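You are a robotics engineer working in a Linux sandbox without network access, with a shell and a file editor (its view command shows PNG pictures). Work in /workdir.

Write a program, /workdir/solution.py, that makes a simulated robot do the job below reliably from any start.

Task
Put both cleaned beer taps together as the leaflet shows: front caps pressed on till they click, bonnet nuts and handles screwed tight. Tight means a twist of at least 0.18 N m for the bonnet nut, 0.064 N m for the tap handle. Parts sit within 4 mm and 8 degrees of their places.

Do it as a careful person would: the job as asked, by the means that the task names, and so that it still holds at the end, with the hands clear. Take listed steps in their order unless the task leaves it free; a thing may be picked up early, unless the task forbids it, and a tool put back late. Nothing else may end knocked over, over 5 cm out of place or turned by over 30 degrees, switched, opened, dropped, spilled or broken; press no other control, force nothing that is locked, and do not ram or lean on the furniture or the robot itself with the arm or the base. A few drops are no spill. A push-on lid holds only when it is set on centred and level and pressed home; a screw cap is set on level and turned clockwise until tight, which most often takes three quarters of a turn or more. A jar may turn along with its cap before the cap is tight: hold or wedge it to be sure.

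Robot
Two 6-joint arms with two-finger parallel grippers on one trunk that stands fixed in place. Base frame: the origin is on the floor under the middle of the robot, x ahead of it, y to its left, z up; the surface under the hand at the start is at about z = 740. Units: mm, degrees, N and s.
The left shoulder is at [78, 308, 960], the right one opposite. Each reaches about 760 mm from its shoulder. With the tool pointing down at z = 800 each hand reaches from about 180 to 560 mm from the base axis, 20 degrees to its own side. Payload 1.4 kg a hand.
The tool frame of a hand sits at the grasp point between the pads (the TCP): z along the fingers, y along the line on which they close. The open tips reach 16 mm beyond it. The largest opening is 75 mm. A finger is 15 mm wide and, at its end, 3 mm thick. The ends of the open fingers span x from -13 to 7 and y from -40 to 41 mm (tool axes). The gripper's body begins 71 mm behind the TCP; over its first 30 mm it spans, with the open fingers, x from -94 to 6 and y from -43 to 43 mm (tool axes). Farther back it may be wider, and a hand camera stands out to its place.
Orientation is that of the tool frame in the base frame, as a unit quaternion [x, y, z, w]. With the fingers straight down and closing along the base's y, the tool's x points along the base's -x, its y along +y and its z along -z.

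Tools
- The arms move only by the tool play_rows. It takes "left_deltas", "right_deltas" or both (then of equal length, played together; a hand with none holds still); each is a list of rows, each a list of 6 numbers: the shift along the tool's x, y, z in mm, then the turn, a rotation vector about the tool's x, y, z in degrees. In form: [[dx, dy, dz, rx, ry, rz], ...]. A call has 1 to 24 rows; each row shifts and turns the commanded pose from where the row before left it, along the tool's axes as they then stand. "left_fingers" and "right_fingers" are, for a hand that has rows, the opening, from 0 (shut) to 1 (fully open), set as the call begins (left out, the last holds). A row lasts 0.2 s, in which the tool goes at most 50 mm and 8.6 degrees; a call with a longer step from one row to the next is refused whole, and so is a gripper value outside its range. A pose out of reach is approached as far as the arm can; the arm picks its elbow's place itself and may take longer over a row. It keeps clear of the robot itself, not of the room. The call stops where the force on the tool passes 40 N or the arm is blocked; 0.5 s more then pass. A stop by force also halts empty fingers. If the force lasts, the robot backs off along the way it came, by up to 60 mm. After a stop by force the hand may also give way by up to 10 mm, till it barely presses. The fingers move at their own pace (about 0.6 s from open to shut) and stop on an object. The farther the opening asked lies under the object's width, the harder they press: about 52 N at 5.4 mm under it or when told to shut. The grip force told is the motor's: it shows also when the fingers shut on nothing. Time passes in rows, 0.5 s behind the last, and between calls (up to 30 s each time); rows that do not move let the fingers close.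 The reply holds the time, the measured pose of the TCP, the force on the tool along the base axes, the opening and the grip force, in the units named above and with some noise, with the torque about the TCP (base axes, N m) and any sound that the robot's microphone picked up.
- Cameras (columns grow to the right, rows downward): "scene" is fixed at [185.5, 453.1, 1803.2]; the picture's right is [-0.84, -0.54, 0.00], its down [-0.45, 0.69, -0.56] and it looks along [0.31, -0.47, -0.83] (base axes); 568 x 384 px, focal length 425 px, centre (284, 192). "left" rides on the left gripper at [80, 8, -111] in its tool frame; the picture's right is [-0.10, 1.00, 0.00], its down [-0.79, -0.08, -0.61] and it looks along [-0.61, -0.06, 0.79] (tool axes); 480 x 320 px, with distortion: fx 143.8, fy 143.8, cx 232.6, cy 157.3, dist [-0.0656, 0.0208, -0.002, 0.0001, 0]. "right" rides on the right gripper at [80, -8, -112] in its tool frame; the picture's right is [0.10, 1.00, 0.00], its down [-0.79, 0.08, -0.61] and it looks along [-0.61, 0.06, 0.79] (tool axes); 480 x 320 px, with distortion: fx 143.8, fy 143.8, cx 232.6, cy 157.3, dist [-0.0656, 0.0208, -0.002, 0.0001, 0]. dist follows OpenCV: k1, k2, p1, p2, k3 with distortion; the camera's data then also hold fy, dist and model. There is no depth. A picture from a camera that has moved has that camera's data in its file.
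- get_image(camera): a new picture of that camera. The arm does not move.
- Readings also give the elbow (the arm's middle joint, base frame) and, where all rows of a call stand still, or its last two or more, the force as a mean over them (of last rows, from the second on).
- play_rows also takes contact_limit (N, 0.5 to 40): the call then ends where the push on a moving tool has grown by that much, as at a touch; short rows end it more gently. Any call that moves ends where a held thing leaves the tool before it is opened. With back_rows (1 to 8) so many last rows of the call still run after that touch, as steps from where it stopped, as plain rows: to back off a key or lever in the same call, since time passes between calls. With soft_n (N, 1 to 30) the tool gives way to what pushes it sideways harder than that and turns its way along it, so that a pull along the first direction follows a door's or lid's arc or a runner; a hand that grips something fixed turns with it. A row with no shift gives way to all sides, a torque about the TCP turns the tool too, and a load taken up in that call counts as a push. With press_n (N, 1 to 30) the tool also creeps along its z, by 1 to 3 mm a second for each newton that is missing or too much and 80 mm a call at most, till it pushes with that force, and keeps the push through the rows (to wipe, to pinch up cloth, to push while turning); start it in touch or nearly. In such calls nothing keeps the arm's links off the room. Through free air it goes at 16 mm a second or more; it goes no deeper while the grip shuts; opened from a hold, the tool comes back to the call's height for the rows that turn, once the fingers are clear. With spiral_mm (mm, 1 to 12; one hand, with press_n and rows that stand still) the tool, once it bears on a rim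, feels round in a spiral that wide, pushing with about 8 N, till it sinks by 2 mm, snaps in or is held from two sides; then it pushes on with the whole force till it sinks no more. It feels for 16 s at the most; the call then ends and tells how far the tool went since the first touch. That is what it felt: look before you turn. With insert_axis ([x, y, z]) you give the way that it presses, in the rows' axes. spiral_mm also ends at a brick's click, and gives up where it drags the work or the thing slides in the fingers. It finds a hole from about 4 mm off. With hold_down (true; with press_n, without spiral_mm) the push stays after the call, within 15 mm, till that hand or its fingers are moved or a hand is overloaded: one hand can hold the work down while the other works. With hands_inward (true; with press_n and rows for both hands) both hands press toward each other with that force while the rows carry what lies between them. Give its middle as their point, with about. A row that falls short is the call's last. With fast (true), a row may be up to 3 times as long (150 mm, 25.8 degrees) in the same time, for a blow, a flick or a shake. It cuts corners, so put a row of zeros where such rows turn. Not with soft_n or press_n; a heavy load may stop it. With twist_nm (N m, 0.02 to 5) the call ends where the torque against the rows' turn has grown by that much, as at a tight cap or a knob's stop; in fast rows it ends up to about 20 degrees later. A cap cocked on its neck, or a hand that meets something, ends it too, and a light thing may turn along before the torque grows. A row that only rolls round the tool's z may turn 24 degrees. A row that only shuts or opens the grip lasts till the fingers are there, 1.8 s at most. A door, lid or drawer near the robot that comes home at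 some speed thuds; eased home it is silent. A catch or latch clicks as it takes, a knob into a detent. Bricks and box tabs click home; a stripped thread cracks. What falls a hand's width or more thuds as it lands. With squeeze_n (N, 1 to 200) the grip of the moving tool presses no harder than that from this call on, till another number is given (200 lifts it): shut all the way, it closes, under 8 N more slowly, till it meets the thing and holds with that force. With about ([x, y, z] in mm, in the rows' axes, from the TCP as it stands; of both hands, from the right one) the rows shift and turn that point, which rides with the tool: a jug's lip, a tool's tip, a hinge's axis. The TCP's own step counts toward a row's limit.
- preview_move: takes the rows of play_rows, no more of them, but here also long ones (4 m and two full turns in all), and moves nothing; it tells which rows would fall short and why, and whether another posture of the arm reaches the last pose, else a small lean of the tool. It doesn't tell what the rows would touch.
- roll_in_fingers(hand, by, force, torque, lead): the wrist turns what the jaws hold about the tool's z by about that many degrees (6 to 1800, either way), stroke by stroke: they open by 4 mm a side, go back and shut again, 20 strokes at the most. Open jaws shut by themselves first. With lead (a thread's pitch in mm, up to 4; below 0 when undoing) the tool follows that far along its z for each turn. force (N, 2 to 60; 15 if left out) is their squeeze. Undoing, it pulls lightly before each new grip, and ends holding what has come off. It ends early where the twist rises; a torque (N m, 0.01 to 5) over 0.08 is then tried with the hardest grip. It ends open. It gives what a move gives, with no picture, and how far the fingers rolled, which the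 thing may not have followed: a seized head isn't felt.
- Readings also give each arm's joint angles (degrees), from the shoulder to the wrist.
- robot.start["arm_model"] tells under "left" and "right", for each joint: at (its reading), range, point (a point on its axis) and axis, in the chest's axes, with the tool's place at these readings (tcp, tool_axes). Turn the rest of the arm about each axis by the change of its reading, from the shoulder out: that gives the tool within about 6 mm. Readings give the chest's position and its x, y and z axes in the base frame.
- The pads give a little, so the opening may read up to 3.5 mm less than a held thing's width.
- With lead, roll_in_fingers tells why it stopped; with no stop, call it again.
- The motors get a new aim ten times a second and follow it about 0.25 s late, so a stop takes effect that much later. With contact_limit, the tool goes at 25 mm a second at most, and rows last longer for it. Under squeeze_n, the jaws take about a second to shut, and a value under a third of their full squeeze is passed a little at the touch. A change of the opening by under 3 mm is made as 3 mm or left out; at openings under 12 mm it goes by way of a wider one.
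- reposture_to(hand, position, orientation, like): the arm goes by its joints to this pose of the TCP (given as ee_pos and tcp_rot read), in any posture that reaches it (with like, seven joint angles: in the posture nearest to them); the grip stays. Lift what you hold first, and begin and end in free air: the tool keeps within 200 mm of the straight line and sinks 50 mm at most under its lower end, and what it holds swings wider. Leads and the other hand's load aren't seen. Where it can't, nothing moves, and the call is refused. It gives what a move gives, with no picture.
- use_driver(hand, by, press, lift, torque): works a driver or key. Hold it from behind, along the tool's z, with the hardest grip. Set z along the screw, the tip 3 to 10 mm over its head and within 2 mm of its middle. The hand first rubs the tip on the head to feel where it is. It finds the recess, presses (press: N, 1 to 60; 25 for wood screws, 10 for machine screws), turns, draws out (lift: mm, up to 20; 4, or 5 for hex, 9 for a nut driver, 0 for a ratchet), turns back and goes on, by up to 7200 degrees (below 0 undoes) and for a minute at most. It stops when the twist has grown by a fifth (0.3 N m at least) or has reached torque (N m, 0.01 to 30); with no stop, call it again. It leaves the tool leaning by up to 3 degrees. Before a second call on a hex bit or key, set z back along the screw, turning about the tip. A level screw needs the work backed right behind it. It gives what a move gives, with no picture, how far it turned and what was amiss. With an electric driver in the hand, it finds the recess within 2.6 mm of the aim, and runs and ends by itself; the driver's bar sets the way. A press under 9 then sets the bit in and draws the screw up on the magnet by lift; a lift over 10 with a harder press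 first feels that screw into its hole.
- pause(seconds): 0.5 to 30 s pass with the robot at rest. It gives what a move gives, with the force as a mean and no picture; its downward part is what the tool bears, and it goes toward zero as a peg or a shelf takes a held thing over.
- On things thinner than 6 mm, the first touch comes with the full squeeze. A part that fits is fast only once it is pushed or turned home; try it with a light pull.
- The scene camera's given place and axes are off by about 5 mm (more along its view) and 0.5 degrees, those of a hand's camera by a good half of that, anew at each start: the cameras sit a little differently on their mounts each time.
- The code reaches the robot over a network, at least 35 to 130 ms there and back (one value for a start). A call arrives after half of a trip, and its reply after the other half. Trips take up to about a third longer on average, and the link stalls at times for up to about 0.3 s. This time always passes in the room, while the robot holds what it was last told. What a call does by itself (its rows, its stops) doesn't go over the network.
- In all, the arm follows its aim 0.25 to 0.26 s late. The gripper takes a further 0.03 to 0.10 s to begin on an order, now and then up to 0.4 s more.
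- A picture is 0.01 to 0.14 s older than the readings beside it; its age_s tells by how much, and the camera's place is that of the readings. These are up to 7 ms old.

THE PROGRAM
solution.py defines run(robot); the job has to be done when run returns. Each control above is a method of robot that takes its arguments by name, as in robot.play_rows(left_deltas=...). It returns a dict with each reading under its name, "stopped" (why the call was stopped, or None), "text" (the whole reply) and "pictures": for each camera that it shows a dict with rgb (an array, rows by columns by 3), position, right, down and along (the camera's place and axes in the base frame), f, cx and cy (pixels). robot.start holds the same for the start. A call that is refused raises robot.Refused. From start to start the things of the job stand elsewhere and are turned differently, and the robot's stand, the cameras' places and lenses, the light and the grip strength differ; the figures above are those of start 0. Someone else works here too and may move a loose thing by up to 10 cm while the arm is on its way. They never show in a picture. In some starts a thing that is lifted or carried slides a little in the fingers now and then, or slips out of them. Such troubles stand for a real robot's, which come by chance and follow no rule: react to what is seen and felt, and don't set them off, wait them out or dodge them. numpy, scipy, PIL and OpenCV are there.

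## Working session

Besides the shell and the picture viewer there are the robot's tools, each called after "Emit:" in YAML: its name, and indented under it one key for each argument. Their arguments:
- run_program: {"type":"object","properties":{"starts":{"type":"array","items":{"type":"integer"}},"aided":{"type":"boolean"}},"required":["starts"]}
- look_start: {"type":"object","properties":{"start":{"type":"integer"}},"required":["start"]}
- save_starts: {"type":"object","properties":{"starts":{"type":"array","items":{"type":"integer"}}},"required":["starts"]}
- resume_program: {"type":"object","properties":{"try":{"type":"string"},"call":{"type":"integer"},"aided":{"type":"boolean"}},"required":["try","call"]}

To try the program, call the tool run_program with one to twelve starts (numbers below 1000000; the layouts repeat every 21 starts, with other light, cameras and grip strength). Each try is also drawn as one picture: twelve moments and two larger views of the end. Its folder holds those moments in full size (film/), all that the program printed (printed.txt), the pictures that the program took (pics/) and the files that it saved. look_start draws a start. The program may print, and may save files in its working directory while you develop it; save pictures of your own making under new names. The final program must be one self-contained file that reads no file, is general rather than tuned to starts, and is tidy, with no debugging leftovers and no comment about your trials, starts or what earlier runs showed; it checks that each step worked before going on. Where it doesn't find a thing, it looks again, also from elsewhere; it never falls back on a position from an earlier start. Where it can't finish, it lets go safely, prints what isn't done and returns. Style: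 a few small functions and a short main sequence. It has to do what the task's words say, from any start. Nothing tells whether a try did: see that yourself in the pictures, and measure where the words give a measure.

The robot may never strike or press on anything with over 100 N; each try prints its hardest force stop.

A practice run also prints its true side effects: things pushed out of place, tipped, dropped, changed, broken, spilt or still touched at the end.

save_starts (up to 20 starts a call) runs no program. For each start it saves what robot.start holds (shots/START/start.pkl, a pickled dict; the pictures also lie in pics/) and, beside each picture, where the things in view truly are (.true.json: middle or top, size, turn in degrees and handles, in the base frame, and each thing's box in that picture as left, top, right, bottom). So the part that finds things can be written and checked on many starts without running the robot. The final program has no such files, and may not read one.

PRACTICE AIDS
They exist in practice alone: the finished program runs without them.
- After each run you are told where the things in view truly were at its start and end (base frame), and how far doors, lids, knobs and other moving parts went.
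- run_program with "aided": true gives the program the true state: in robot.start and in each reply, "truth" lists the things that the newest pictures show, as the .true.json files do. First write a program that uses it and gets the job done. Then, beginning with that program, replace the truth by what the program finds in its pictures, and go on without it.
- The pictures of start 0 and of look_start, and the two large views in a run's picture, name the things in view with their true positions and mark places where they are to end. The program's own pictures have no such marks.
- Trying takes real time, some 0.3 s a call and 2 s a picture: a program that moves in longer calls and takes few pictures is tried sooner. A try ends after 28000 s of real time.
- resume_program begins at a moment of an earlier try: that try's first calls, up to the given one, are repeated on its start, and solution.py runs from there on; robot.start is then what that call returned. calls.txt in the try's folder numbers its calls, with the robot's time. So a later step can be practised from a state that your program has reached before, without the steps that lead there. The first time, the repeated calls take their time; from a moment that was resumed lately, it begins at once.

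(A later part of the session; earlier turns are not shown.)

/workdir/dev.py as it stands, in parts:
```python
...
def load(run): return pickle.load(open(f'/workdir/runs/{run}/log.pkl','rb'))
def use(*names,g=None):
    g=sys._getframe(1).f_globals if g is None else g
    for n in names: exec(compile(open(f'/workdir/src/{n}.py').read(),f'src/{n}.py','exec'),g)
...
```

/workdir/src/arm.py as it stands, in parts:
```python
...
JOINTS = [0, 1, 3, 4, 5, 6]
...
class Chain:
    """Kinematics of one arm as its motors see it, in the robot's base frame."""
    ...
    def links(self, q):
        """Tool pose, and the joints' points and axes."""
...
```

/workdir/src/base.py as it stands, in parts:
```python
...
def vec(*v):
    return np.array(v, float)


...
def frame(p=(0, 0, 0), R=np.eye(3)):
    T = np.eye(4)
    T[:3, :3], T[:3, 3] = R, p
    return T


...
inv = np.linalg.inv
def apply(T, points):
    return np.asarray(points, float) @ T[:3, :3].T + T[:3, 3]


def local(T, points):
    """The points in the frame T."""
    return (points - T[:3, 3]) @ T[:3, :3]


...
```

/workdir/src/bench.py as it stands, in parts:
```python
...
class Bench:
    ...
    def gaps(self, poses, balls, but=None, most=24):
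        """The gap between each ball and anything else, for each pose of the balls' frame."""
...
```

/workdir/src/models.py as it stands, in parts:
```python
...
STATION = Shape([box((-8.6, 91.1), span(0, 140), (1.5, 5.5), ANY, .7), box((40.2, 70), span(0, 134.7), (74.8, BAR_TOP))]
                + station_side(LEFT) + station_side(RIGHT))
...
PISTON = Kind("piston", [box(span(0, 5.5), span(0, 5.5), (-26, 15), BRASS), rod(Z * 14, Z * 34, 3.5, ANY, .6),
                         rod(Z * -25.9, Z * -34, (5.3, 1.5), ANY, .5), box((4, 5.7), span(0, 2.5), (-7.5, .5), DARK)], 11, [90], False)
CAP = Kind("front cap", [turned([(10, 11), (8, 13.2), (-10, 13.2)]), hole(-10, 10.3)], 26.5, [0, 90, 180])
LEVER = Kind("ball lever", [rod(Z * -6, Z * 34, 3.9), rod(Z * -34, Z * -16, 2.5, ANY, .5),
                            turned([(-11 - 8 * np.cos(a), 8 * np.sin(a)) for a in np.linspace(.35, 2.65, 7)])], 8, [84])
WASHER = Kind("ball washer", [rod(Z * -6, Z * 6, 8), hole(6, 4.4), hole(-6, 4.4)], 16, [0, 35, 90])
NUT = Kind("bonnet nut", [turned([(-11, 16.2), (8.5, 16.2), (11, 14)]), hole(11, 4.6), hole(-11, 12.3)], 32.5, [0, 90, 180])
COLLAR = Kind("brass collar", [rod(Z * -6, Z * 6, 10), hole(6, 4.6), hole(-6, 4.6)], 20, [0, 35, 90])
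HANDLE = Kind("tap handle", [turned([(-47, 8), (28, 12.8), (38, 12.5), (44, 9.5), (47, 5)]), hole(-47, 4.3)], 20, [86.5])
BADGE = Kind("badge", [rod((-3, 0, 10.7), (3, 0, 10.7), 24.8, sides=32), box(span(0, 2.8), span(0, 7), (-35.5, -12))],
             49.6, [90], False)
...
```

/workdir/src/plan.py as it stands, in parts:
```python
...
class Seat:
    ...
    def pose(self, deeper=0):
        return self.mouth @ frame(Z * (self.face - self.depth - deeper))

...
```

Emit:
run_program:
  starts: [114,112,111,109,113,120,117,123]
  aided: true

```text
start 114: the program ran to its end; ended at 1003 s after 639 calls; force stops 0; side effects: tap piston1 is still touched; picture: runs/031_start114/film.png
truly, at the start (base frame, mm): valve piston middle [375.0, 260.0, 767.0], turned -90.0 degrees; ball lever middle [445.0, 260.0, 788.0], turned -90.0 degrees; ball washer middle [459.0, -42.0, 746.0], turned 1.0 degrees; brass collar middle [443.0, -6.0, 746.0], turned -164.0 degrees; beer badge middle [517.0, 160.0, 787.0], turned -90.0 degrees; valve piston middle [375.0, -340.0, 767.0], turned -90.0 degrees; ball lever middle [445.0, -340.0, 788.0], turned -90.0 degrees; ball washer middle [552.0, -292.0, 748.0], turned -179.0 degrees; brass collar middle [589.0, -390.0, 746.0], turned 140.0 degrees; water badge middle [517.0, -440.0, 787.0], turned -90.0 degrees; front cap middle [426.0, 203.0, 763.0], turned -102.0 degrees; bonnet nut middle [421.0, 148.0, 761.0], turned 11.0 degrees; tap handle middle [537.0, 234.0, 761.0], turned 69.0 degrees; front cap middle [366.0, -441.0, 763.0], turned -88.0 degrees; bonnet nut middle [442.0, -420.0, 761.0], turned -72.0 degrees; tap handle middle [517.0, -340.0, 797.0], turned -90.0 degrees
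truly, at the end (base frame, mm): valve piston middle [299.0, -41.0, 745.0], turned -135.0 degrees; ball lever middle [445.0, 260.0, 788.0], turned -90.0 degrees; ball washer middle [459.0, -42.0, 746.0], turned 1.0 degrees; brass collar middle [443.0, -6.0, 746.0], turned -164.0 degrees; beer badge middle [517.0, 160.0, 787.0], turned -90.0 degrees; valve piston middle [463.0, -158.0, 840.0], turned -89.0 degrees; ball lever middle [445.0, -340.0, 788.0], turned -90.0 degrees; ball washer middle [552.0, -292.0, 748.0], turned -179.0 degrees; brass collar middle [589.0, -390.0, 746.0], turned 140.0 degrees; water badge middle [517.0, -440.0, 787.0], turned -90.0 degrees; front cap middle [426.0, 203.0, 763.0], turned -102.0 degrees; bonnet nut middle [421.0, 148.0, 761.0], turned 11.0 degrees; tap handle middle [537.0, 234.0, 761.0], turned 69.0 degrees; front cap middle [366.0, -441.0, 763.0], turned -88.0 degrees; bonnet nut middle [442.0, -420.0, 761.0], turned -72.0 degrees; tap handle middle [517.0, -340.0, 797.0], turned -90.0 degrees
{'A': '000 111 ', 'B': '110 010 ', 'C': '111 011 ', 'D': '001 111 ', 'E': '000 110 ', 'F': '111 011 '}

start 112: the program ran to its end; ended at 1052 s after 629 calls; force stops 0; side effects: tap piston1 is still touched; picture: runs/031_start112/film.png
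truly, at the start (base frame, mm): valve piston middle [425.0, 260.0, 767.0], turned -90.0 degrees; ball lever middle [495.0, 260.0, 788.0], turned -90.0 degrees; brass collar middle [448.0, -26.0, 746.0], turned 169.0 degrees; beer badge middle [567.0, 160.0, 787.0], turned -90.0 degrees; valve piston middle [425.0, -340.0, 767.0], turned -90.0 degrees; ball lever middle [495.0, -340.0, 788.0], turned -90.0 degrees; ball washer middle [325.0, -545.0, 746.0], turned -141.0 degrees; brass collar middle [447.0, -158.0, 746.0], turned -122.0 degrees; water badge middle [567.0, -440.0, 787.0], turned -90.0 degrees; front cap middle [422.0, 154.0, 764.0], turned 66.0 degrees; bonnet nut middle [483.0, 176.0, 761.0], turned 1.0 degrees; tap handle middle [578.0, 250.0, 761.0], turned 113.0 degrees; front cap middle [489.0, -382.0, 763.0], turned -103.0 degrees; bonnet nut middle [478.0, -446.0, 761.0], turned -89.0 degrees; tap handle middle [578.0, -367.0, 761.0], turned -104.0 degrees
truly, at the end (base frame, mm): valve piston middle [352.0, 28.0, 745.0], turned -92.0 degrees; ball lever middle [495.0, 260.0, 788.0], turned -90.0 degrees; ball washer middle [645.0, 134.0, 746.0], turned -155.0 degrees; brass collar middle [448.0, -26.0, 746.0], turned 169.0 degrees; beer badge middle [567.0, 160.0, 787.0], turned -90.0 degrees; valve piston middle [513.0, -158.0, 840.0], turned -90.0 degrees; ball lever middle [495.0, -340.0, 788.0], turned -90.0 degrees; ball washer middle [325.0, -545.0, 746.0], turned -141.0 degrees; brass collar middle [447.0, -158.0, 746.0], turned -122.0 degrees; water badge middle [567.0, -440.0, 787.0], turned -90.0 degrees; front cap middle [422.0, 154.0, 764.0], turned 66.0 degrees; bonnet nut middle [483.0, 176.0, 761.0], turned 1.0 degrees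; tap handle middle [578.0, 250.0, 761.0], turned 113.0 degrees; front cap middle [489.0, -382.0, 763.0], turned -103.0 degrees; bonnet nut middle [478.0, -446.0, 761.0], turned -89.0 degrees; tap handle middle [578.0, -367.0, 761.0], turned -104.0 degrees
{'A': '000 100 ', 'B': '000 000 ', 'C': '000 000 ', 'D': '111 111 ', 'E': '000 000 ', 'F': '110 111 '}

start 111: the program ran to its end; ended at 947 s after 587 calls; force stops 0; side effects: tap piston1 is still touched; picture: runs/031_start111/film.png
truly, at the start (base frame, mm): valve piston middle [425.0, 360.0, 767.0], turned -90.0 degrees; ball lever middle [495.0, 360.0, 788.0], turned -90.0 degrees; brass collar middle [369.0, 219.0, 746.0], turned 107.0 degrees; beer badge middle [567.0, 260.0, 787.0], turned -90.0 degrees; valve piston middle [425.0, -239.0, 767.0], turned -88.0 degrees; ball lever middle [495.0, -240.0, 788.0], turned -90.0 degrees; ball washer middle [435.0, -106.0, 746.0], turned -39.0 degrees; brass collar middle [620.0, -290.0, 746.0], turned 155.0 degrees; water badge middle [567.0, -340.0, 787.0], turned -90.0 degrees; front cap middle [407.0, 330.0, 764.0], turned -87.0 degrees; bonnet nut middle [480.0, 248.0, 761.0], turned -76.0 degrees; tap handle middle [580.0, 303.0, 761.0], turned 104.0 degrees; front cap middle [427.0, -258.0, 763.0], turned 92.0 degrees; bonnet nut middle [472.0, -355.0, 761.0], turned -119.0 degrees; tap handle middle [567.0, -269.0, 761.0], turned 48.0 degrees
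truly, at the end (base frame, mm): valve piston middle [396.0, -1.0, 745.0], turned -135.0 degrees; ball lever middle [495.0, 360.0, 788.0], turned -90.0 degrees; brass collar middle [369.0, 219.0, 746.0], turned 107.0 degrees; beer badge middle [567.0, 260.0, 787.0], turned -90.0 degrees; valve piston middle [500.0, -59.0, 838.0], turned -89.0 degrees; ball lever middle [495.0, -240.0, 788.0], turned -90.0 degrees; ball washer middle [435.0, -106.0, 746.0], turned -39.0 degrees; brass collar middle [620.0, -290.0, 746.0], turned 155.0 degrees; water badge middle [567.0, -340.0, 787.0], turned -90.0 degrees; bonnet nut middle [480.0, 248.0, 761.0], turned -76.0 degrees; tap handle middle [580.0, 303.0, 761.0], turned 104.0 degrees; front cap middle [428.0, -278.0, 763.0], turned -87.0 degrees; bonnet nut middle [472.0, -355.0, 761.0], turned -119.0 degrees; tap handle middle [567.0, -269.0, 761.0], turned 48.0 degrees
{'A': '000 000 ', 'B': '000 000 ', 'C': '011 011 ', 'D': '101 010 ', 'E': '000 000 ', 'F': '111 110 '}

start 109: the program ran to its end; ended at 1002 s after 608 calls; force stops 0; side effects: tap piston1 is still touched; picture: runs/031_start109/film.png
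truly, at the start (base frame, mm): valve piston middle [375.0, 410.0, 767.0], turned -90.0 degrees; ball lever middle [445.0, 410.0, 788.0], turned -90.0 degrees; ball washer middle [345.0, 352.0, 756.0], turned -72.0 degrees; brass collar middle [644.0, 78.0, 746.0], turned -4.0 degrees; beer badge middle [517.0, 310.0, 787.0], turned -90.0 degrees; valve piston middle [375.0, -190.0, 767.0], turned -90.0 degrees; ball lever middle [445.0, -190.0, 788.0], turned -90.0 degrees; ball washer middle [571.0, -121.0, 746.0], turned 29.0 degrees; brass collar middle [613.0, -229.0, 746.0], turned 78.0 degrees; water badge middle [517.0, -290.0, 787.0], turned -90.0 degrees; front cap middle [382.0, 350.0, 768.0], turned -90.0 degrees; bonnet nut middle [381.0, 301.0, 761.0], turned -101.0 degrees; tap handle middle [436.0, 333.0, 761.0], turned -91.0 degrees; front cap middle [353.0, -282.0, 760.0], turned 11.0 degrees; bonnet nut middle [476.0, -318.0, 761.0], turned -66.0 degrees; tap handle middle [498.0, -227.0, 761.0], turned 87.0 degrees
truly, at the end (base frame, mm): valve piston middle [343.0, 49.0, 745.0], turned -135.0 degrees; ball lever middle [445.0, 410.0, 788.0], turned -90.0 degrees; ball washer middle [345.0, 352.0, 756.0], turned -72.0 degrees; brass collar middle [644.0, 78.0, 746.0], turned -4.0 degrees; beer badge middle [517.0, 310.0, 787.0], turned -90.0 degrees; valve piston middle [450.0, -8.0, 838.0], turned -89.0 degrees; ball lever middle [445.0, -190.0, 788.0], turned -90.0 degrees; ball washer middle [571.0, -121.0, 746.0], turned 29.0 degrees; brass collar middle [613.0, -229.0, 746.0], turned 78.0 degrees; water badge middle [517.0, -290.0, 787.0], turned -90.0 degrees; front cap middle [382.0, 350.0, 768.0], turned -90.0 degrees; bonnet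 nut middle [381.0, 301.0, 761.0], turned -101.0 degrees; tap handle middle [436.0, 333.0, 761.0], turned -91.0 degrees; front cap middle [353.0, -282.0, 760.0], turned 11.0 degrees; bonnet nut middle [476.0, -318.0, 761.0], turned -66.0 degrees; tap handle middle [498.0, -227.0, 761.0], turned 87.0 degrees
{'A': '010 011 ', 'B': '000 011 ', 'C': '111 111 ', 'D': '110 111 ', 'E': '000 010 ', 'F': '111 100 '}

start 113: the program ran to its end; ended at 933 s after 560 calls; force stops 0; side effects: tap piston1 is still touched; picture: runs/031_start113/film.png
truly, at the start (base frame, mm): valve piston middle [375.0, 360.0, 767.0], turned -90.0 degrees; ball lever middle [445.0, 360.0, 788.0], turned -90.0 degrees; brass collar middle [424.0, 440.0, 746.0], turned 24.0 degrees; beer badge middle [517.0, 260.0, 787.0], turned -90.0 degrees; valve piston middle [375.0, -239.0, 767.0], turned -87.0 degrees; ball lever middle [445.0, -240.0, 788.0], turned -90.0 degrees; ball washer middle [431.0, -41.0, 746.0], turned -65.0 degrees; brass collar middle [604.0, -282.0, 746.0], turned 122.0 degrees; water badge middle [517.0, -340.0, 787.0], turned -90.0 degrees; front cap middle [451.0, 239.0, 763.0], turned -120.0 degrees; bonnet nut middle [438.0, 290.0, 761.0], turned -92.0 degrees; tap handle middle [486.0, 336.0, 761.0], turned -93.0 degrees; front cap middle [411.0, -256.0, 763.0], turned 76.0 degrees; bonnet nut middle [423.0, -349.0, 761.0], turned -79.0 degrees; tap handle middle [507.0, -274.0, 761.0], turned 33.0 degrees
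truly, at the end (base frame, mm): valve piston middle [311.0, 14.0, 745.0], turned -157.0 degrees; ball lever middle [445.0, 360.0, 788.0], turned -90.0 degrees; ball washer middle [656.0, 125.0, 746.0], turned -73.0 degrees; brass collar middle [424.0, 440.0, 746.0], turned 24.0 degrees; beer badge middle [517.0, 260.0, 787.0], turned -90.0 degrees; valve piston middle [463.0, -58.0, 840.0], turned -90.0 degrees; ball lever middle [445.0, -240.0, 788.0], turned -90.0 degrees; ball washer middle [431.0, -41.0, 746.0], turned -65.0 degrees; brass collar middle [604.0, -282.0, 746.0], turned 122.0 degrees; water badge middle [517.0, -340.0, 787.0], turned -90.0 degrees; front cap middle [410.0, 232.0, 764.0], turned -65.0 degrees; bonnet nut middle [438.0, 290.0, 761.0], turned -92.0 degrees; tap handle middle [486.0, 336.0, 761.0], turned -93.0 degrees; front cap middle [411.0, -254.0, 764.0], turned 76.0 degrees; bonnet nut middle [423.0, -349.0, 761.0], turned -79.0 degrees; tap handle middle [507.0, -274.0, 761.0], turned 33.0 degrees
{'A': '111 111 ', 'B': '011 110 ', 'C': '111 111 ', 'D': '111 010 ', 'E': '100 100 ', 'F': '111 111 '}

start 120: the program ran to its end; ended at 988 s after 614 calls; force stops 0; side effects: tap piston1 is still touched; picture: runs/031_start120/film.png
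truly, at the start (base frame, mm): valve piston middle [425.0, 360.0, 767.0], turned -90.0 degrees; ball lever middle [495.0, 360.0, 788.0], turned -90.0 degrees; ball washer middle [501.0, -148.0, 746.0], turned 135.0 degrees; brass collar middle [426.0, 104.0, 746.0], turned 3.0 degrees; beer badge middle [567.0, 260.0, 787.0], turned -90.0 degrees; valve piston middle [425.0, -240.0, 767.0], turned -90.0 degrees; ball lever middle [495.0, -240.0, 788.0], turned -90.0 degrees; ball washer middle [316.0, -311.0, 746.0], turned 164.0 degrees; brass collar middle [618.0, -391.0, 751.0], turned 127.0 degrees; water badge middle [567.0, -340.0, 787.0], turned -90.0 degrees; front cap middle [482.0, 313.0, 763.0], turned -80.0 degrees; bonnet nut middle [504.0, 248.0, 761.0], turned -93.0 degrees; tap handle middle [590.0, 334.0, 761.0], turned -65.0 degrees; front cap middle [413.0, -333.0, 763.0], turned -75.0 degrees; bonnet nut middle [482.0, -320.0, 761.0], turned -116.0 degrees; tap handle middle [562.0, -278.0, 761.0], turned -62.0 degrees
truly, at the end (base frame, mm): valve piston middle [349.0, -1.0, 745.0], turned -131.0 degrees; ball washer middle [501.0, -148.0, 746.0], turned 135.0 degrees; brass collar middle [426.0, 104.0, 746.0], turned 3.0 degrees; beer badge middle [567.0, 260.0, 787.0], turned -90.0 degrees; valve piston middle [513.0, -58.0, 840.0], turned -90.0 degrees; ball lever middle [495.0, -240.0, 788.0], turned -90.0 degrees; ball washer middle [316.0, -311.0, 746.0], turned 164.0 degrees; brass collar middle [618.0, -391.0, 751.0], turned 127.0 degrees; water badge middle [567.0, -340.0, 787.0], turned -90.0 degrees; front cap middle [482.0, 313.0, 763.0], turned -80.0 degrees; bonnet nut middle [504.0, 248.0, 761.0], turned -93.0 degrees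; tap handle middle [590.0, 334.0, 761.0], turned -65.0 degrees; front cap middle [413.0, -333.0, 763.0], turned -75.0 degrees; bonnet nut middle [482.0, -320.0, 761.0], turned -116.0 degrees; tap handle middle [562.0, -278.0, 761.0], turned -62.0 degrees
{'A': '001 011 ', 'B': '000 111 ', 'C': '101 111 ', 'D': '101 000 ', 'E': '100 000 ', 'F': '111 111 '}

start 117: the program ran to its end; ended at 983 s after 588 calls; force stops 0; side effects: tap piston1 is still touched; picture: runs/031_start117/film.png
truly, at the start (base frame, mm): valve piston middle [375.0, 310.0, 767.0], turned -90.0 degrees; ball lever middle [445.0, 310.0, 788.0], turned -90.0 degrees; ball washer middle [619.0, 304.0, 746.0], turned -74.0 degrees; brass collar middle [674.0, 248.0, 746.0], turned 92.0 degrees; beer badge middle [517.0, 210.0, 787.0], turned -90.0 degrees; valve piston middle [375.0, -290.0, 767.0], turned -90.0 degrees; ball lever middle [445.0, -290.0, 788.0], turned -90.0 degrees; ball washer middle [429.0, -174.0, 746.0], turned 48.0 degrees; brass collar middle [279.0, -182.0, 746.0], turned 164.0 degrees; water badge middle [517.0, -390.0, 787.0], turned -90.0 degrees; front cap middle [387.0, 219.0, 763.0], turned -80.0 degrees; bonnet nut middle [453.0, 224.0, 761.0], turned -76.0 degrees; tap handle middle [502.0, 319.0, 761.0], turned -126.0 degrees; front cap middle [484.0, -339.0, 763.0], turned -102.0 degrees; bonnet nut middle [436.0, -399.0, 761.0], turned -60.0 degrees; tap handle middle [517.0, -290.0, 797.0], turned -90.0 degrees
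truly, at the end (base frame, mm): valve piston middle [352.0, 12.0, 745.0], turned -133.0 degrees; ball lever middle [445.0, 310.0, 788.0], turned -90.0 degrees; ball washer middle [619.0, 304.0, 746.0], turned -74.0 degrees; brass collar middle [674.0, 248.0, 746.0], turned 92.0 degrees; beer badge middle [517.0, 210.0, 787.0], turned -90.0 degrees; valve piston middle [462.0, -108.0, 840.0], turned -89.0 degrees; ball lever middle [445.0, -290.0, 788.0], turned -90.0 degrees; ball washer middle [429.0, -174.0, 746.0], turned 48.0 degrees; brass collar middle [279.0, -182.0, 746.0], turned 164.0 degrees; water badge middle [517.0, -390.0, 787.0], turned -90.0 degrees; front cap middle [387.0, 219.0, 763.0], turned -80.0 degrees; bonnet nut middle [453.0, 224.0, 761.0], turned -76.0 degrees; tap handle middle [502.0, 319.0, 761.0], turned -126.0 degrees; front cap middle [484.0, -339.0, 763.0], turned -102.0 degrees; bonnet nut middle [436.0, -399.0, 761.0], turned -60.0 degrees; tap handle middle [517.0, -290.0, 797.0], turned -90.0 degrees
{'A': '111 111 ', 'B': '001 010 ', 'C': '000 000 ', 'D': '110 011 ', 'E': '011 001 ', 'F': '111 111 '}

start 123: the program ran to its end; ended at 1011 s after 594 calls; force stops 0; side effects: tap piston1 is still touched; picture: runs/031_start123/film.png
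truly, at the start (base frame, mm): valve piston middle [375.0, 410.0, 767.0], turned -91.0 degrees; ball lever middle [445.0, 410.0, 788.0], turned -90.0 degrees; ball washer middle [288.0, 302.0, 746.0], turned 132.0 degrees; beer badge middle [517.0, 310.0, 787.0], turned -90.0 degrees; valve piston middle [375.0, -190.0, 767.0], turned -90.0 degrees; ball lever middle [445.0, -190.0, 788.0], turned -90.0 degrees; ball washer middle [312.0, 115.0, 746.0], turned 176.0 degrees; brass collar middle [424.0, -55.0, 746.0], turned -2.0 degrees; water badge middle [517.0, -290.0, 787.0], turned -90.0 degrees; front cap middle [358.0, 380.0, 760.0], turned -164.0 degrees; bonnet nut middle [455.0, 347.0, 761.0], turned 141.0 degrees; tap handle middle [517.0, 410.0, 797.0], turned -90.0 degrees; front cap middle [376.0, -283.0, 763.0], turned -75.0 degrees; bonnet nut middle [465.0, -248.0, 761.0], turned -32.0 degrees; tap handle middle [517.0, -190.0, 797.0], turned -90.0 degrees
truly, at the end (base frame, mm): valve piston middle [342.0, -9.0, 745.0], turned -135.0 degrees; ball washer middle [288.0, 302.0, 746.0], turned 132.0 degrees; brass collar middle [597.0, 264.0, 746.0], turned -158.0 degrees; beer badge middle [517.0, 310.0, 787.0], turned -90.0 degrees; valve piston middle [461.0, -8.0, 840.0], turned -89.0 degrees; ball lever middle [445.0, -190.0, 788.0], turned -90.0 degrees; ball washer middle [312.0, 115.0, 746.0], turned 176.0 degrees; brass collar middle [424.0, -55.0, 746.0], turned -2.0 degrees; water badge middle [517.0, -290.0, 787.0], turned -90.0 degrees; front cap middle [358.0, 379.0, 760.0], turned -164.0 degrees; bonnet nut middle [455.0, 347.0, 761.0], turned 141.0 degrees; tap handle middle [517.0, 410.0, 797.0], turned -90.0 degrees; front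 cap middle [376.0, -283.0, 763.0], turned -75.0 degrees; bonnet nut middle [465.0, -248.0, 761.0], turned -32.0 degrees; tap handle middle [517.0, -190.0, 797.0], turned -90.0 degrees
{'A': '111 111 ', 'B': '111 101 ', 'C': '111 111 ', 'D': '111 111 ', 'E': '100 010 ', 'F': '111 111 '}
```

```bash
cd /workdir; grep -h "TRIAL F" runs/031_*/dev.txt | cut -d' ' -f4-; grep -h "picked\|TROUBLE\|DETOUR\|put down" runs/031_*/dev.txt | head -40
```

```text
F left 1 [-5.1 0.5 3.6][0.0 -10.0 0.0] [12.7 0.2 0.1][-0.0 0.1 0.2]
F left 1 [-4.4 -0.6 2.2][0.2 -9.5 -0.1] [11.7 0.0 -0.5][0.0 0.1 0.1]
F left 1 [-4.4 -0.3 2.8][0.1 -9.7 0.0] [13.2 0.3 -0.2][-0.0 0.1 0.1]
F right 1 [-3.9 -0.3 2.4][0.0 -9.9 -0.8] [12.6 -0.3 -0.5][-0.2 0.3 0.0]
F right 0 [-4.3 0.1 2.6][-0.1 -9.8 -0.0] [0.8 -0.5 -3.5][-1.3 2.3 0.6]
F right 0 [-4.1 -0.1 2.6][-0.4 -9.8 -0.2] [1.2 -0.8 -3.3][-1.0 2.0 0.6]
F left 1 [-3.3 0.8 2.4][-0.0 -10.1 0.1] [12.1 0.9 -0.4][-0.1 0.2 -0.1]
F left 1 [-2.7 0.6 2.2][-0.2 -9.9 -0.2] [13.3 0.9 -0.5][-0.1 0.4 0.2]
F left 1 [-4.7 -0.1 2.2][0.2 -9.7 -0.4] [12.7 1.3 -0.4][0.1 0.4 0.2]
F right 1 [-4.9 0.2 2.5][0.3 -9.5 0.7] [13.3 0.4 -0.4][0.2 -0.1 -0.0]
F right 1 [-2.8 0.4 2.5][0.0 -10.0 -0.2] [14.0 0.1 -0.3][0.1 -0.1 -0.1]
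F right 0 [-4.3 0.5 2.9][0.2 -9.9 0.2] [0.6 -0.2 -3.3][-0.9 2.1 0.5]
F left 1 [-4.1 0.2 2.3][0.1 -9.8 -0.1] [10.8 0.2 -0.2][-0.1 0.3 0.1]
F left 1 [-4.8 0.1 3.0][-0.3 -9.8 -0.7] [12.6 -0.1 -0.1][-0.1 0.1 0.1]
F left 0 [-4.3 0.5 2.6][0.2 -9.9 0.0] [1.9 1.5 -2.9][0.9 1.7 -0.7]
F right 1 [-5.6 -0.0 3.2][-0.1 -9.8 -0.1] [12.8 -0.1 -0.4][-0.0 -0.1 -0.2]
F right 1 [-4.3 -0.0 2.7][-0.3 -9.9 -0.2] [11.3 0.2 -0.6][0.1 0.1 -0.2]
F right 1 [-4.4 0.0 2.5][-0.4 -9.8 -0.5] [12.6 -0.7 -0.5][-0.1 -0.1 -0.4]
F left 1 [-3.4 -0.1 2.6][0.2 -9.9 0.3] [12.2 -0.3 -0.1][0.1 0.4 0.1]
F left 1 [-4.3 -0.0 3.0][0.2 -9.8 -0.2] [12.7 0.2 -0.6][-0.1 0.1 0.2]
F left 1 [-3.7 -0.0 2.5][-0.1 -9.7 0.2] [12.1 -0.3 -0.5][-0.0 0.3 -0.1]
F right 1 [-3.4 -0.6 3.0][-0.1 -9.7 -0.1] [12.6 -0.5 0.0][0.1 0.1 -0.2]
F right 1 [-4.8 0.7 2.8][0.6 -9.2 0.8] [11.6 0.5 0.4][0.1 0.0 -0.1]
F right 1 [-4.7 -0.5 2.9][-0.2 -9.8 0.2] [13.2 -0.6 0.2][-0.1 0.1 -0.4]
F left 1 [-3.8 0.6 2.4][0.4 -9.7 -0.0] [13.8 1.2 -0.5][0.4 -0.3 0.5]
F left 1 [-4.5 0.1 2.4][0.1 -9.6 0.0] [12.8 0.4 -0.6][0.4 0.2 0.2]
F left 1 [-4.4 0.3 2.3][0.0 -10.2 0.1] [13.0 1.0 -0.8][0.5 -0.0 0.2]
F right 0 [-3.9 0.2 2.5][-0.3 -10.0 -0.2] [0.5 -0.4 -3.6][-0.5 2.8 0.6]
F right 1 [-5.1 -0.5 2.7][0.0 -9.8 -0.2] [12.5 0.2 -0.4][-0.1 0.1 0.1]
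F right 1 [-5.6 0.4 3.1][-0.1 -9.7 -0.3] [12.8 0.2 -0.3][-0.1 0.1 -0.1]
F left 1 [-4.7 -0.5 2.4][0.1 -9.9 0.3] [12.2 0.2 -0.2][0.0 0.2 0.1]
F left 1 [-3.2 -0.4 2.2][0.3 -10.0 0.7] [12.1 -0.0 0.2][0.1 0.1 0.2]
F left 1 [-4.4 0.0 2.5][0.2 -9.8 -0.1] [13.0 -0.1 0.1][0.0 0.1 0.3]
F right 1 [-4.7 0.6 3.2][0.6 -10.1 0.3] [12.4 1.0 -0.0][0.1 0.2 -0.1]
F right 1 [-4.8 -0.8 3.4][0.4 -9.8 -0.3] [12.0 0.3 0.1][-0.0 0.2 0.2]
F right 1 [-5.0 -0.2 2.9][0.4 -9.7 0.2] [11.4 1.4 -0.0][0.1 0.3 0.3]
F left 1 [-4.6 -0.2 2.9][-0.4 -9.7 -0.6] [11.4 0.2 -0.8][-0.0 0.4 0.0]
F left 1 [-4.8 0.3 3.0][-0.5 -9.7 -0.6] [11.4 0.3 -0.5][-0.1 0.3 0.1]
F left 1 [-5.5 0.1 3.2][-0.5 -9.7 -0.3] [11.6 0.7 0.1][0.1 0.2 0.1]
F right 1 [-4.7 0.0 3.4][0.5 -9.6 0.2] [12.8 0.6 0.1][0.3 0.3 0.0]
F right 1 [-3.4 -0.6 2.6][-0.4 -10.0 -0.2] [12.6 -0.3 0.1][0.0 0.3 -0.1]
F right 1 [-4.4 0.2 3.1][-0.4 -9.8 0.3] [12.3 -0.0 -0.1][0.1 0.3 -0.3]
F left 1 [-4.7 -0.5 3.1][-0.6 -9.6 -0.6] [12.3 0.2 -0.5][-0.3 0.0 0.1]
F left 1 [-5.5 0.2 2.9][-0.4 -9.2 -0.6] [12.4 -0.2 -0.1][-0.2 0.1 0.1]
F left 1 [-4.6 0.7 3.1][-0.1 -9.4 -0.4] [12.7 0.8 -0.4][0.2 0.3 0.2]
F right 1 [-3.1 -0.2 2.8][-0.1 -9.8 -0.3] [12.3 -1.3 0.0][-0.0 0.2 -0.3]
F right 1 [-4.2 -0.2 2.8][0.6 -9.3 0.0] [12.2 -0.4 -0.4][0.2 0.2 -0.1]
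F right 1 [-4.1 -0.4 3.0][0.3 -9.5 0.1] [10.8 -0.3 -0.3][0.2 0.2 -0.1]
51 96s   picked [-130.8 360.3 28.4] T[-129 360 59]y-89t0 Gerr [-0.2 0.0 0.2 0.2 -0.5 0.1]
348 568s   put down y-45p39r0 [-160 0 6] [-0.7 0.7 0.0]
364 592s   picked [-130.8 -240.6 28.1] T[-129 -240 58]y-93t0 Gerr [-0.0 -0.0 1.2 0.4 -0.5 -0.2]
54 93s   picked [-131.8 360.3 28.6] T[-131 359 57]y-90t2 Gerr [0.2 0.0 0.6 -0.3 -0.8 0.0]
334 534s   put down y-45p39r-0 [-160 0 6] [-0.7 0.7 0.0]
350 557s   picked [-130.5 -238.9 28.1] T[-129 -239 58]y-87t1 Gerr [0.4 -0.0 -0.6 -0.3 -0.3 0.2]
50 97s   picked [-130.5 359.8 28.4] T[-129 360 59]y-88t10 Gerr [0.5 -0.0 0.3 1.0 0.3 -0.1]
305 532s   put down y3p40r2 [-205 120 6] [-1.0 0.0 0.0]
322 558s   picked [-131.0 -240.9 28.3] T[-129 -240 58]y-91t1 Gerr [0.8 -0.0 -0.1 0.4 -0.1 -0.1]
49 90s   picked [-131.1 360.1 28.4] T[-130 360 58]y-89t3 Gerr [0.5 0.0 0.6 -0.0 -0.5 -0.2]
306 512s   put down y-44p33r0 [-205 0 6] [-0.7 0.7 0.0]
325 539s   picked [-131.6 -239.6 29.0] T[-130 -239 56]y-88t4 Gerr [-0.6 0.0 -0.9 -0.1 -0.6 0.2]
52 94s   picked [-131.4 359.9 28.1] T[-129 360 58]y-90t5 Gerr [0.0 0.0 0.4 0.2 -0.6 0.0]
306 508s   put down y-45p39r-0 [-205 60 6] [-0.7 0.7 0.0]
322 531s   picked [-131.0 -239.9 28.4] T[-128 -240 60]y-89t5 Gerr [-0.3 -0.0 -0.3 0.5 -1.1 -0.1]
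50 96s   picked [-131.0 360.3 28.3] T[-128 360 58]y-91t3 Gerr [0.6 -0.0 0.2 -0.0 -0.6 -0.1]
327 549s   put down y-45p34r0 [-160 60 6] [-0.7 0.7 0.0]
343 573s   picked [-130.7 -240.0 28.2] T[-129 -239 59]y-90t0 Gerr [0.1 0.0 0.1 -0.1 -0.7 0.1]
51 91s   picked [-131.8 359.9 28.6] T[-130 360 57]y-89t1 Gerr [-0.4 0.0 0.3 0.5 -0.5 -0.2]
331 537s   put down y-44p39r0 [-205 0 6] [-0.7 0.7 0.0]
346 559s   picked [-130.7 -240.4 28.4] T[-131 -241 56]y-91t1 Gerr [-0.7 -0.0 0.9 0.9 -1.2 -0.3]
48 93s   picked [-130.9 360.3 28.2] T[-129 360 57]y-90t0 Gerr [-0.7 0.0 0.3 0.3 -0.4 -0.0]
353 589s   put down y-44p39r0 [-160 -60 6] [-0.7 0.7 0.0]
370 615s   picked [-130.7 -239.9 28.5] T[-130 -239 58]y-91t2 Gerr [0.9 -0.0 0.1 0.7 0.2 -0.1]
```

```bash
cd /workdir; export OMP_NUM_THREADS=1 OPENBLAS_NUM_THREADS=1
cat t64.py; python3 t64.py 030 | tail -30; grep -n "survey\|cramped\|TROUBLE\|lean" runs/030_start109/dev.txt | cut -c1-700; grep -n -B6 -A3 "lean" runs/030_start111/dev.txt | cut -c1-200 | head -60
```

```text
"""along-ray error of the part: after inspection, at the pick, and in the hand"""
from dev import *
use('base','vision','models','arm','move','find')
import glob
KINDS = {'valve piston': PISTON, 'front cap': CAP, 'ball lever': LEVER, 'ball washer': WASHER, 'bonnet nut': NUT, 'brass collar': COLLAR, 'tap handle': HANDLE, 'beer badge': BADGE, 'water badge': BADGE}
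K={k.name:k for k in KINDS.values()}
def picks(run):
    D=load(run);O=D['O'];seq=[];out=[]
    for n,name,kw,r in D['log']:
        if 'pic' in r:
            side,cam,tl,w,sup,parts=r['pic'];at=[(K[a],T) for a,T,x in parts if x]
            if len(at)!=1: continue
            k,T=at[0];t=[t for t in r.get('truth',[]) if KINDS.get(t['name']) is k]
            t=min(t,key=lambda t:norm(t['centre']-O-T[:3,3]))['centre']-O if t else None
            seq.append(dict(n=n,k=k,T=T,t=t,cam=cam,tl=tl,w=w,sup=sup,parts=parts))
    for i in range(3,len(seq)-1):
        a,b,c=seq[i-1:i+2]
        if a['k'] is b['k'] is c['k'] and a['w']>b['w']+5 and norm(a['tl'][:3,3]-b['tl'][:3,3])<9 and b['t'] is not None and c['t'] is not None and a['t'] is not None and abs(c['w']-b['w'])<2 and norm(c['T'][:3,3]-b['T'][:3,3])>20:
            out.append((seq[i-3:i],b,c))
    return out
if __name__=='__main__':
  R=collections.defaultdict(list)
  for d in sorted(glob.glob(f'runs/{sys.argv[1]}_*')):
    for pre,b,c in picks(d[5:]):
        ray=unit(b['T'][:3,3]-b['cam'][:3,3]);ray2=unit(c['T'][:3,3]-c['cam'][:3,3])
        e=((pre[2]['t']-pre[0]['T'][:3,3])@ray,(pre[2]['t']-b['T'][:3,3])@ray,(b['t']-b['T'][:3,3])@ray,(c['t']-c['T'][:3,3])@ray2)
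        R[b['k'].name].append(e)
        if abs(e[3])>3.3: print(d[-3:],b['n'],b['k'].name,np.round(e,1),b['T'][:3,3].round(),[round(p['sup'],2) for p in pre])
  for k,v in R.items(): v=np.array(v);print(k,len(v),v.mean(0).round(1),v.std(0).round(1),'hand-pick',(v[:,3]-v[:,2]).mean().round(1),(v[:,3]-v[:,2]).std().round(1))
106 1101 brass collar [-0.2 -4.6 -4.6 -5.5] [ -12. -128.    8.] [np.float64(0.55), np.float64(0.56), np.float64(0.58)]
111 593 tap handle [ 0.7 -3.5 -3.3 -3.6] [ 28. 303.  19.] [np.float64(0.66), np.float64(0.68), np.float64(0.67)]
111 686 tap handle [1.2 1.4 1.2 3.4] [-132.  -67.   13.] [np.float64(0.7), np.float64(0.69), np.float64(0.67)]
112 224 piston [3.5 4.8 5.8 6. ] [-208.  126.    7.] [np.float64(0.55), np.float64(0.56), np.float64(0.55)]
112 646 tap handle [ 0.4 -1.5 -4.5 -3.8] [ 24. 351.  20.] [np.float64(0.71), np.float64(0.74), np.float64(0.72)]
123 791 ball washer [-1.9 -4.4 -4.4 -4.8] [-191.   69.    5.] [np.float64(0.71), np.float64(0.73), np.float64(0.68)]
piston 28 [0.3 1.2 1.  0.5] [0.9 1.  1.2 1.4] hand-pick -0.6 0.6
front cap 25 [0.2 0.7 0.6 0.2] [0.5 0.8 0.7 1. ] hand-pick -0.4 0.7
ball lever 23 [0.  0.8 0.9 0.5] [0.7 0.8 0.8 0.9] hand-pick -0.4 0.4
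ball washer 27 [-25.9 -26.5 -26.4  -1.1] [130.5 130.3 130.3   1.4] hand-pick 25.3 130.7
bonnet nut 23 [0.4 1.8 1.9 1.8] [0.4 0.6 0.7 0.7] hand-pick -0.1 0.6
brass collar 21 [-0.1 -1.1 -1.1 -1. ] [0.8 1.1 1.1 1.2] hand-pick 0.0 0.6
tap handle 23 [ 0.5 -0.4 -0.8 -0.7] [0.6 1.3 1.5 1.7] hand-pick 0.1 0.9
badge 18 [ 0.1 -0.5 -0.7 -1.1] [0.2 0.5 0.5 0.7] hand-pick -0.3 0.5
1:34 56s survey badge[12 260 48]0.69 piston[-130 360 28]0.61 piston[-130 -240 29]0.57 lever[-60 -240 47]0.62 badge[12 -340 47]0.67 lever[-60 360 47]0.49 handle[-7 -278 23]0.65 handle[-70 282 23]0.56 nut[-30 -368 22]0.61 nut[-123 251 22]0.53 washer[66 -171 6]0.69 collar[108 -279 6]0.69 cap[-152 -331 19]0.60 washer[-160 302 16]0.62 cap[-123 301 28]0.49
89:735 1178s    ! play_rows None the left forearm leant on something, up to 12 N
132:1074 1731s survey badge[12 260 48]0.70 badge[12 -340 48]0.68 handle[-6 -278 22]0.67 collar[139 29 7]0.53
135:1074 1731s TROUBLE no way to take the brass collar 0.57 [1.0 -0.2 -0.6]
138:1076 1744s TROUBLE no way to take the brass collar 0.57 [1.0 -0.2 -0.6]
141:1078 1749s TROUBLE no way to take the brass collar 0.57 [1.0 -0.2 -0.6]
144:1080 1753s TROUBLE no way to take the brass collar 0.57 [1.0 -0.2 -0.6]
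147:1082 1758s TROUBLE no way to take the brass collar 0.57 [1.0 -0.2 -0.6]
150:1084 1762s TROUBLE no way to take the brass collar 0.57 [1.0 -0.2 -0.6]
153:1086 1767s TROUBLE no way to take the brass collar 0.57 [1.0 -0.2 -0.6]
113-607 935s   in [-0.1 -1.3 2.6]
114-610 940s    ! play_rows None heard: thud, thud
115-618 955s TROUBLE the tap handle does not sit at its place 0.07 [-0.1 0.0 -6.2]
116-651 1010s survey badge[12 -340 48]0.70 badge[11 260 48]0.66 piston[-130 -239 28]0.47 lever[-60 -240 47]0.49 handle[12 -270 22]0.63 handle[-132 -68 12]0.65 nut[-84 -355 22]0.59 collar[65 -290 6]0.6
117-657 1033s   inspect tap handle sure [-131.9 -68.2 12.4] [0.73 0.68 0.05] 0.59 T[-132 -69 11]y-36t87
118-657 1033s   plan 7.8 left w20 y-129p27r-4F
119:667 1053s    ! play_rows None the left forearm leant on something, up to 5 N
120:669 1055s    ! play_rows None the left forearm leant on something, up to 4 N
121:671 1058s    ! play_rows None the left forearm leant on something, up to 6 N
122:675 1062s    ! play_rows None the left forearm leant on something, up to 5 N
123:677 1064s    ! play_rows None the left forearm leant on something, up to 8 N
124:679 1066s    ! play_rows None the left forearm leant on something, up to 4 N
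125:680 1067s    ! play_rows None the left forearm leant on something, up to 4 N
126:682 1069s    ! play_rows None the left forearm leant on something, up to 5 N
127:684 1072s    ! play_rows None the left forearm leant on something, up to 4 N
128-685 1073s   grasp 20.1 [-145.4 -80.3 15.3]
129-688 1076s   picked [-132.2 -67.4 12.6] T[-133 -68 38]y-41t88 Gerr [0.3 0.0 4.6 -1.0 1.0 0.3]
130-691 1083s    OFF [-0.0 -0.8 3.3] tilt -2 0.67
```

```bash
cd /workdir; export OMP_NUM_THREADS=1 OPENBLAS_NUM_THREADS=1; cat > t66.py <<'EOF'
from dev import *
use('base','vision','models','arm','move','find')
import re
for d in sorted(glob.glob('runs/029_*')+glob.glob('runs/030_*')):
    D=load(d[5:]);
    for n,name,kw,r in D['log']:
        if 'leant' in r.get('text',''):
            print(d,n,[l for l in r['text'].splitlines() if 'leant' in l])
            for s in ('left','right'):
                ch=Chain(D['start'],s);q=np.array(r[s+'_joint angles'])[JOINTS];T,p,a=ch.links(q)
                if s in r['text'].split('leant')[0][-20:]: print('  ',s,q,(p-D['O']).round().tolist(),(T[:3,3]-D['O']).round())
EOF
python3 t66.py | cut -c1-330 | awk 'NR<=200' | head -70; sed -n 84,92p runs/030_start109/dev.txt
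```

```text
runs/029_start84 2842 ['the right forearm leant on something, up to 7 N']
   right [ 69.3  47.9  75.5  17.5 131.9  39.2] [[-495.0, -200.0, 179.0], [-488.0, -181.0, 220.0], [-419.0, 2.0, 397.0], [-335.0, 224.0, 312.0], [-307.0, 296.0, 280.0], [-290.0, 275.0, 234.0]] [-211.  295.  123.]
runs/029_start84 3004 ['the right forearm leant on something, up to 5 N']
   right [ 68.7  48.5  73.6  18.9 128.4  38.8] [[-495.0, -200.0, 179.0], [-488.0, -182.0, 220.0], [-416.0, 3.0, 395.0], [-329.0, 226.0, 315.0], [-301.0, 298.0, 283.0], [-285.0, 277.0, 236.0]] [-212.  301.  122.]
runs/029_start84 3063 ['the right forearm leant on something, up to 6 N']
   right [ 68.7  48.1  72.6  20.7 127.3  40.3] [[-495.0, -200.0, 179.0], [-488.0, -182.0, 220.0], [-417.0, 2.0, 396.0], [-329.0, 226.0, 323.0], [-301.0, 298.0, 289.0], [-286.0, 278.0, 243.0]] [-215.  303.  127.]
runs/029_start84 3122 ['the right forearm leant on something, up to 5 N']
   right [ 68.7  47.2  74.4  18.9 127.5  37.8] [[-495.0, -200.0, 179.0], [-488.0, -182.0, 220.0], [-418.0, -1.0, 399.0], [-330.0, 223.0, 322.0], [-302.0, 295.0, 290.0], [-287.0, 275.0, 243.0]] [-214.  300.  128.]
runs/030_start109 735 ['the left forearm leant on something, up to 12 N']
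   left [23.6 33.6 96.8 58.2 63.3 43.4] [[-445.0, 250.0, 179.0], [-426.0, 242.0, 220.0], [-293.0, 183.0, 440.0], [-86.0, 93.0, 327.0], [-60.0, 82.0, 248.0], [-107.0, 85.0, 223.0]] [-184.   25.  125.]
runs/030_start111 667 ['the left forearm leant on something, up to 5 N']
   left [35.5 67.8 55.5 52.3 61.7 79.9] [[-495.0, 300.0, 179.0], [-479.0, 288.0, 220.0], [-280.0, 146.0, 320.0], [-86.0, 8.0, 235.0], [-50.0, -18.0, 165.0], [-89.0, -10.0, 131.0]] [-148.  -91.   35.]
runs/030_start111 669 ['the left forearm leant on something, up to 4 N']
   left [35.5 67.9 55.7 52.  61.6 80.3] [[-495.0, 300.0, 179.0], [-479.0, 288.0, 220.0], [-280.0, 146.0, 319.0], [-87.0, 8.0, 234.0], [-50.0, -18.0, 163.0], [-90.0, -10.0, 129.0]] [-148.  -92.   34.]
runs/030_start111 671 ['the left forearm leant on something, up to 6 N']
   left [35.4 67.9 55.7 51.5 61.4 79.7] [[-495.0, 300.0, 179.0], [-479.0, 288.0, 220.0], [-279.0, 147.0, 319.0], [-86.0, 9.0, 234.0], [-49.0, -17.0, 163.0], [-89.0, -10.0, 129.0]] [-147.  -92.   34.]
runs/030_start111 675 ['the left forearm leant on something, up to 5 N']
   left [35.4 68.  55.6 51.7 61.1 79.8] [[-495.0, 300.0, 179.0], [-479.0, 288.0, 220.0], [-279.0, 147.0, 319.0], [-86.0, 9.0, 233.0], [-49.0, -17.0, 163.0], [-89.0, -10.0, 129.0]] [-147.  -92.   35.]
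runs/030_start111 677 ['the left forearm leant on something, up to 8 N']
   left [35.4 67.9 56.  50.6 62.  79. ] [[-495.0, 300.0, 179.0], [-479.0, 288.0, 220.0], [-279.0, 147.0, 319.0], [-86.0, 9.0, 232.0], [-49.0, -18.0, 163.0], [-88.0, -10.0, 128.0]] [-145.  -92.   32.]
runs/030_start111 679 ['the left forearm leant on something, up to 4 N']
   left [35.5 67.9 56.1 50.2 62.9 79.5] [[-495.0, 300.0, 179.0], [-479.0, 288.0, 220.0], [-280.0, 146.0, 319.0], [-87.0, 9.0, 232.0], [-49.0, -19.0, 162.0], [-88.0, -11.0, 127.0]] [-143.  -92.   30.]
runs/030_start111 680 ['the left forearm leant on something, up to 4 N']
   left [35.5 67.5 57.2 48.5 62.6 79.5] [[-495.0, 300.0, 179.0], [-479.0, 288.0, 220.0], [-280.0, 147.0, 321.0], [-89.0, 10.0, 231.0], [-49.0, -18.0, 162.0], [-88.0, -11.0, 126.0]] [-142.  -93.   30.]
runs/030_start111 682 ['the left forearm leant on something, up to 5 N']
   left [35.4 67.  58.4 47.9 62.3 79.6] [[-495.0, 300.0, 179.0], [-479.0, 288.0, 220.0], [-281.0, 148.0, 323.0], [-90.0, 12.0, 230.0], [-51.0, -16.0, 161.0], [-89.0, -9.0, 126.0]] [-144.  -92.   29.]
runs/030_start111 684 ['the left forearm leant on something, up to 4 N']
   left [35.4 67.3 57.2 50.5 62.6 79.6] [[-495.0, 300.0, 179.0], [-479.0, 288.0, 220.0], [-280.0, 147.0, 322.0], [-88.0, 10.0, 232.0], [-51.0, -16.0, 162.0], [-90.0, -8.0, 128.0]] [-147.  -89.   31.]
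705 1106s #12 put_on right front cap
713 1118s   inspect front cap sure [-152.6 -331.3 20.0] [0.02 0.02 -1.00] 0.57 T[-152 -332 20]y11t180
713 1118s   plan 20.4 left w26.5 y-59p55r2 DETOUR [-160 60 13][-0.7 -0.7 0.0]
731 1165s   grasp 25.4 [-152.7 -330.4 20.9]
734 1168s   picked [-153.1 -330.4 19.8] T[-155 -328 41]y12t179 Gerr [0.4 0.1 -0.6 -0.2 -0.3 -0.2]
735 1178s    ! play_rows None the left forearm leant on something, up to 12 N
739 1183s    OFF [-1.7 -0.1 2.6] tilt 1 0.33
743 1190s   put down y-134p36r-1F [-160 60 13] [-0.7 -0.7 0.0]
751 1205s   inspect front cap sure [-154.9 54.1 14.2] [-0.70 -0.72 -0.01] 0.45 T[-155 53 14]y137t90
```

```bash
cd /workdir; export OMP_NUM_THREADS=1 OPENBLAS_NUM_THREADS=1; cat > t67.py <<'EOF'
from dev import *
use('base','vision','models','arm','move','find')
D=load('030_start111');ch=Chain(D['start'],'left')
for n,name,kw,r in D['log']:
    if n in(667,677,100):
        q=np.array(r['left_joint angles'])[JOINTS];T,p,a=ch.links(q);print(n,q,'\n',local(T,p[3:]),a[3:]@T[:3,:3])
ch=Chain(D['start'],'right');T,p,a=ch.links(ch.at);print(ch.at,local(T,p[3:]),a[3:]@T[:3,:3])
EOF
python3 t67.py; ls runs/030_start111/film | head -20
```

```text
00_0s.png
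01_52s.png
02_164s.png
03_261s.png
04_505s.png
05_775s.png
06_1081s.png
07_1335s.png
08_1823s.png
09_2242s.png
10_2905s.png
11_3127s.pngTraceback (most recent call last):
  File "/workdir/t67.py", line 6, in <module>
    q=np.array(r['left_joint angles'])[JOINTS];T,p,a=ch.links(q);print(n,q,'\n',local(T,p[3:]),a[3:]@T[:3,:3])
               ~^^^^^^^^^^^^^^^^^^^^^
KeyError: 'left_joint angles'
```

```bash
cd /workdir; export OMP_NUM_THREADS=1 OPENBLAS_NUM_THREADS=1; sed -i 's/if n in(667,677,100):/if n in(667,677,101,102) and name!="get_image":/' t67.py; python3 t67.py; python3 -c "
import cv2;im=cv2.imread('runs/030_start111/film/06_1081s.png');print(im.shape)"
```

```text
101 [ 37.5  28.8 108.4   0.3 116.   29.1] 
 [[ -59.73   28.32 -232.79]
 [ -78.52  -19.2  -166.29]
 [ -43.99    0.04 -130.95]] [[-0.44  0.79  0.44]
 [-0.87 -0.49  0.  ]
 [-0.   -0.   -1.  ]]
102 [ 35.4  31.4  97.7  15.8 110.5  30.1] 
 [[ -56.95   22.39 -235.59]
 [ -78.18  -19.8  -166.29]
 [ -43.99    0.04 -130.95]] [[-0.47  0.81  0.35]
 [-0.87 -0.5   0.  ]
 [-0.   -0.   -1.  ]]
667 [35.5 67.8 55.5 52.3 61.7 79.9] 
 [[  -9.42   -6.13 -231.4 ]
 [ -50.91  -38.88 -166.3 ]
 [ -43.99    0.04 -130.95]] [[-0.87  0.15 -0.47]
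 [-0.18 -0.98  0.  ]
 [-0.   -0.   -1.  ]]
677 [35.4 67.9 56.  50.6 62.  79. ] 
 [[  -9.85   -6.6  -231.58]
 [ -51.52  -38.77 -166.3 ]
 [ -43.99    0.04 -130.95]] [[-0.87  0.17 -0.47]
 [-0.19 -0.98  0.  ]
 [-0.   -0.   -1.  ]]
[28.73 11.93 84.34 83.9  89.37 27.92] [[ -43.63    0.78 -240.35]
 [ -78.86   18.46 -166.37]
 [ -43.98   -0.04 -131.05]] [[ 0.47  0.88  0.01]
 [ 0.88 -0.47  0.  ]
 [ 0.    0.    1.  ]]
(400, 640, 3)
```

View /workdir/runs/030_start111/film/06_1081s.png

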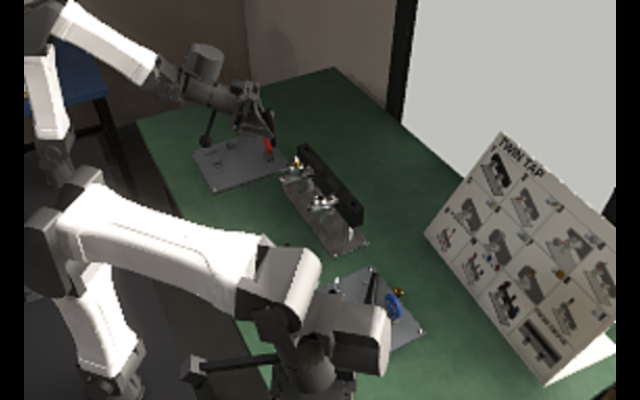

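```bash
cd /workdir; export OMP_NUM_THREADS=1 OPENBLAS_NUM_THREADS=1; cat > t67.py <<'EOF'
from dev import *
use('base','vision','models','arm','move','find')
K={k.name:k for k in (PISTON,CAP,LEVER,WASHER,NUT,COLLAR,HANDLE,BADGE)}
for d in sorted(glob.glob('runs/030_*')):
    D=load(d[5:]);parts=[];out=[];corr={}
    for n,name,kw,r in D['log']:
        if 'pic' in r:
            parts=[(K[a],T) for a,T,x in r['pic'][5]];s=r['pic'][0]
            if 'last' in dir(): corr[s]=r['pic'][2]@inv(Chain(D['start'],s).pose(np.array(last[s+'_joint angles'])[JOINTS]))
        if name=='get_image': continue
        last=r
        for s,side in (('left',1),('right',-1)):
            if s+'_deltas' in kw and s in corr:
                q=np.array(r[s+'_joint angles'])[JOINTS];T=corr[s]@frame(r[s+'_ee_pos'],Rotation.from_quat(r[s+'_tcp_rot']).as_matrix());a=np.radians(q[5])
                c=apply(T,[vec(-44,0,-166)+65*vec(-np.cos(a),-side*np.sin(a),0)])
                g=min([STATION.gaps(c,99)[0],c[0,2]]+[k.shape.gaps(local(P,c),99)[0] for k,P in parts])-40
                if g<25 or 'leant' in r['text']: out.append(f"{n}:{g:.0f}{'!'*('leant' in r['text'])}")
    print(d[-3:],*out)
EOF
python3 t67.py
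```

```text
106
108
109 735:10! 736:21 738:3 740:1 742:1 743:-9 744:-10
111 664:7 667:-11! 668:-11 669:-12! 670:-12 671:-13! 672:-13 673:-12 674:-13 675:-13! 677:-12! 678:-12 679:-12! 680:-13! 681:-13 682:-13! 683:-10 684:-12! 685:-12 688:15
112 1335:25 1337:25
113
114
116 1131:25
117
120
123 108:19 109:12 113:16 115:15 116:15
124
```

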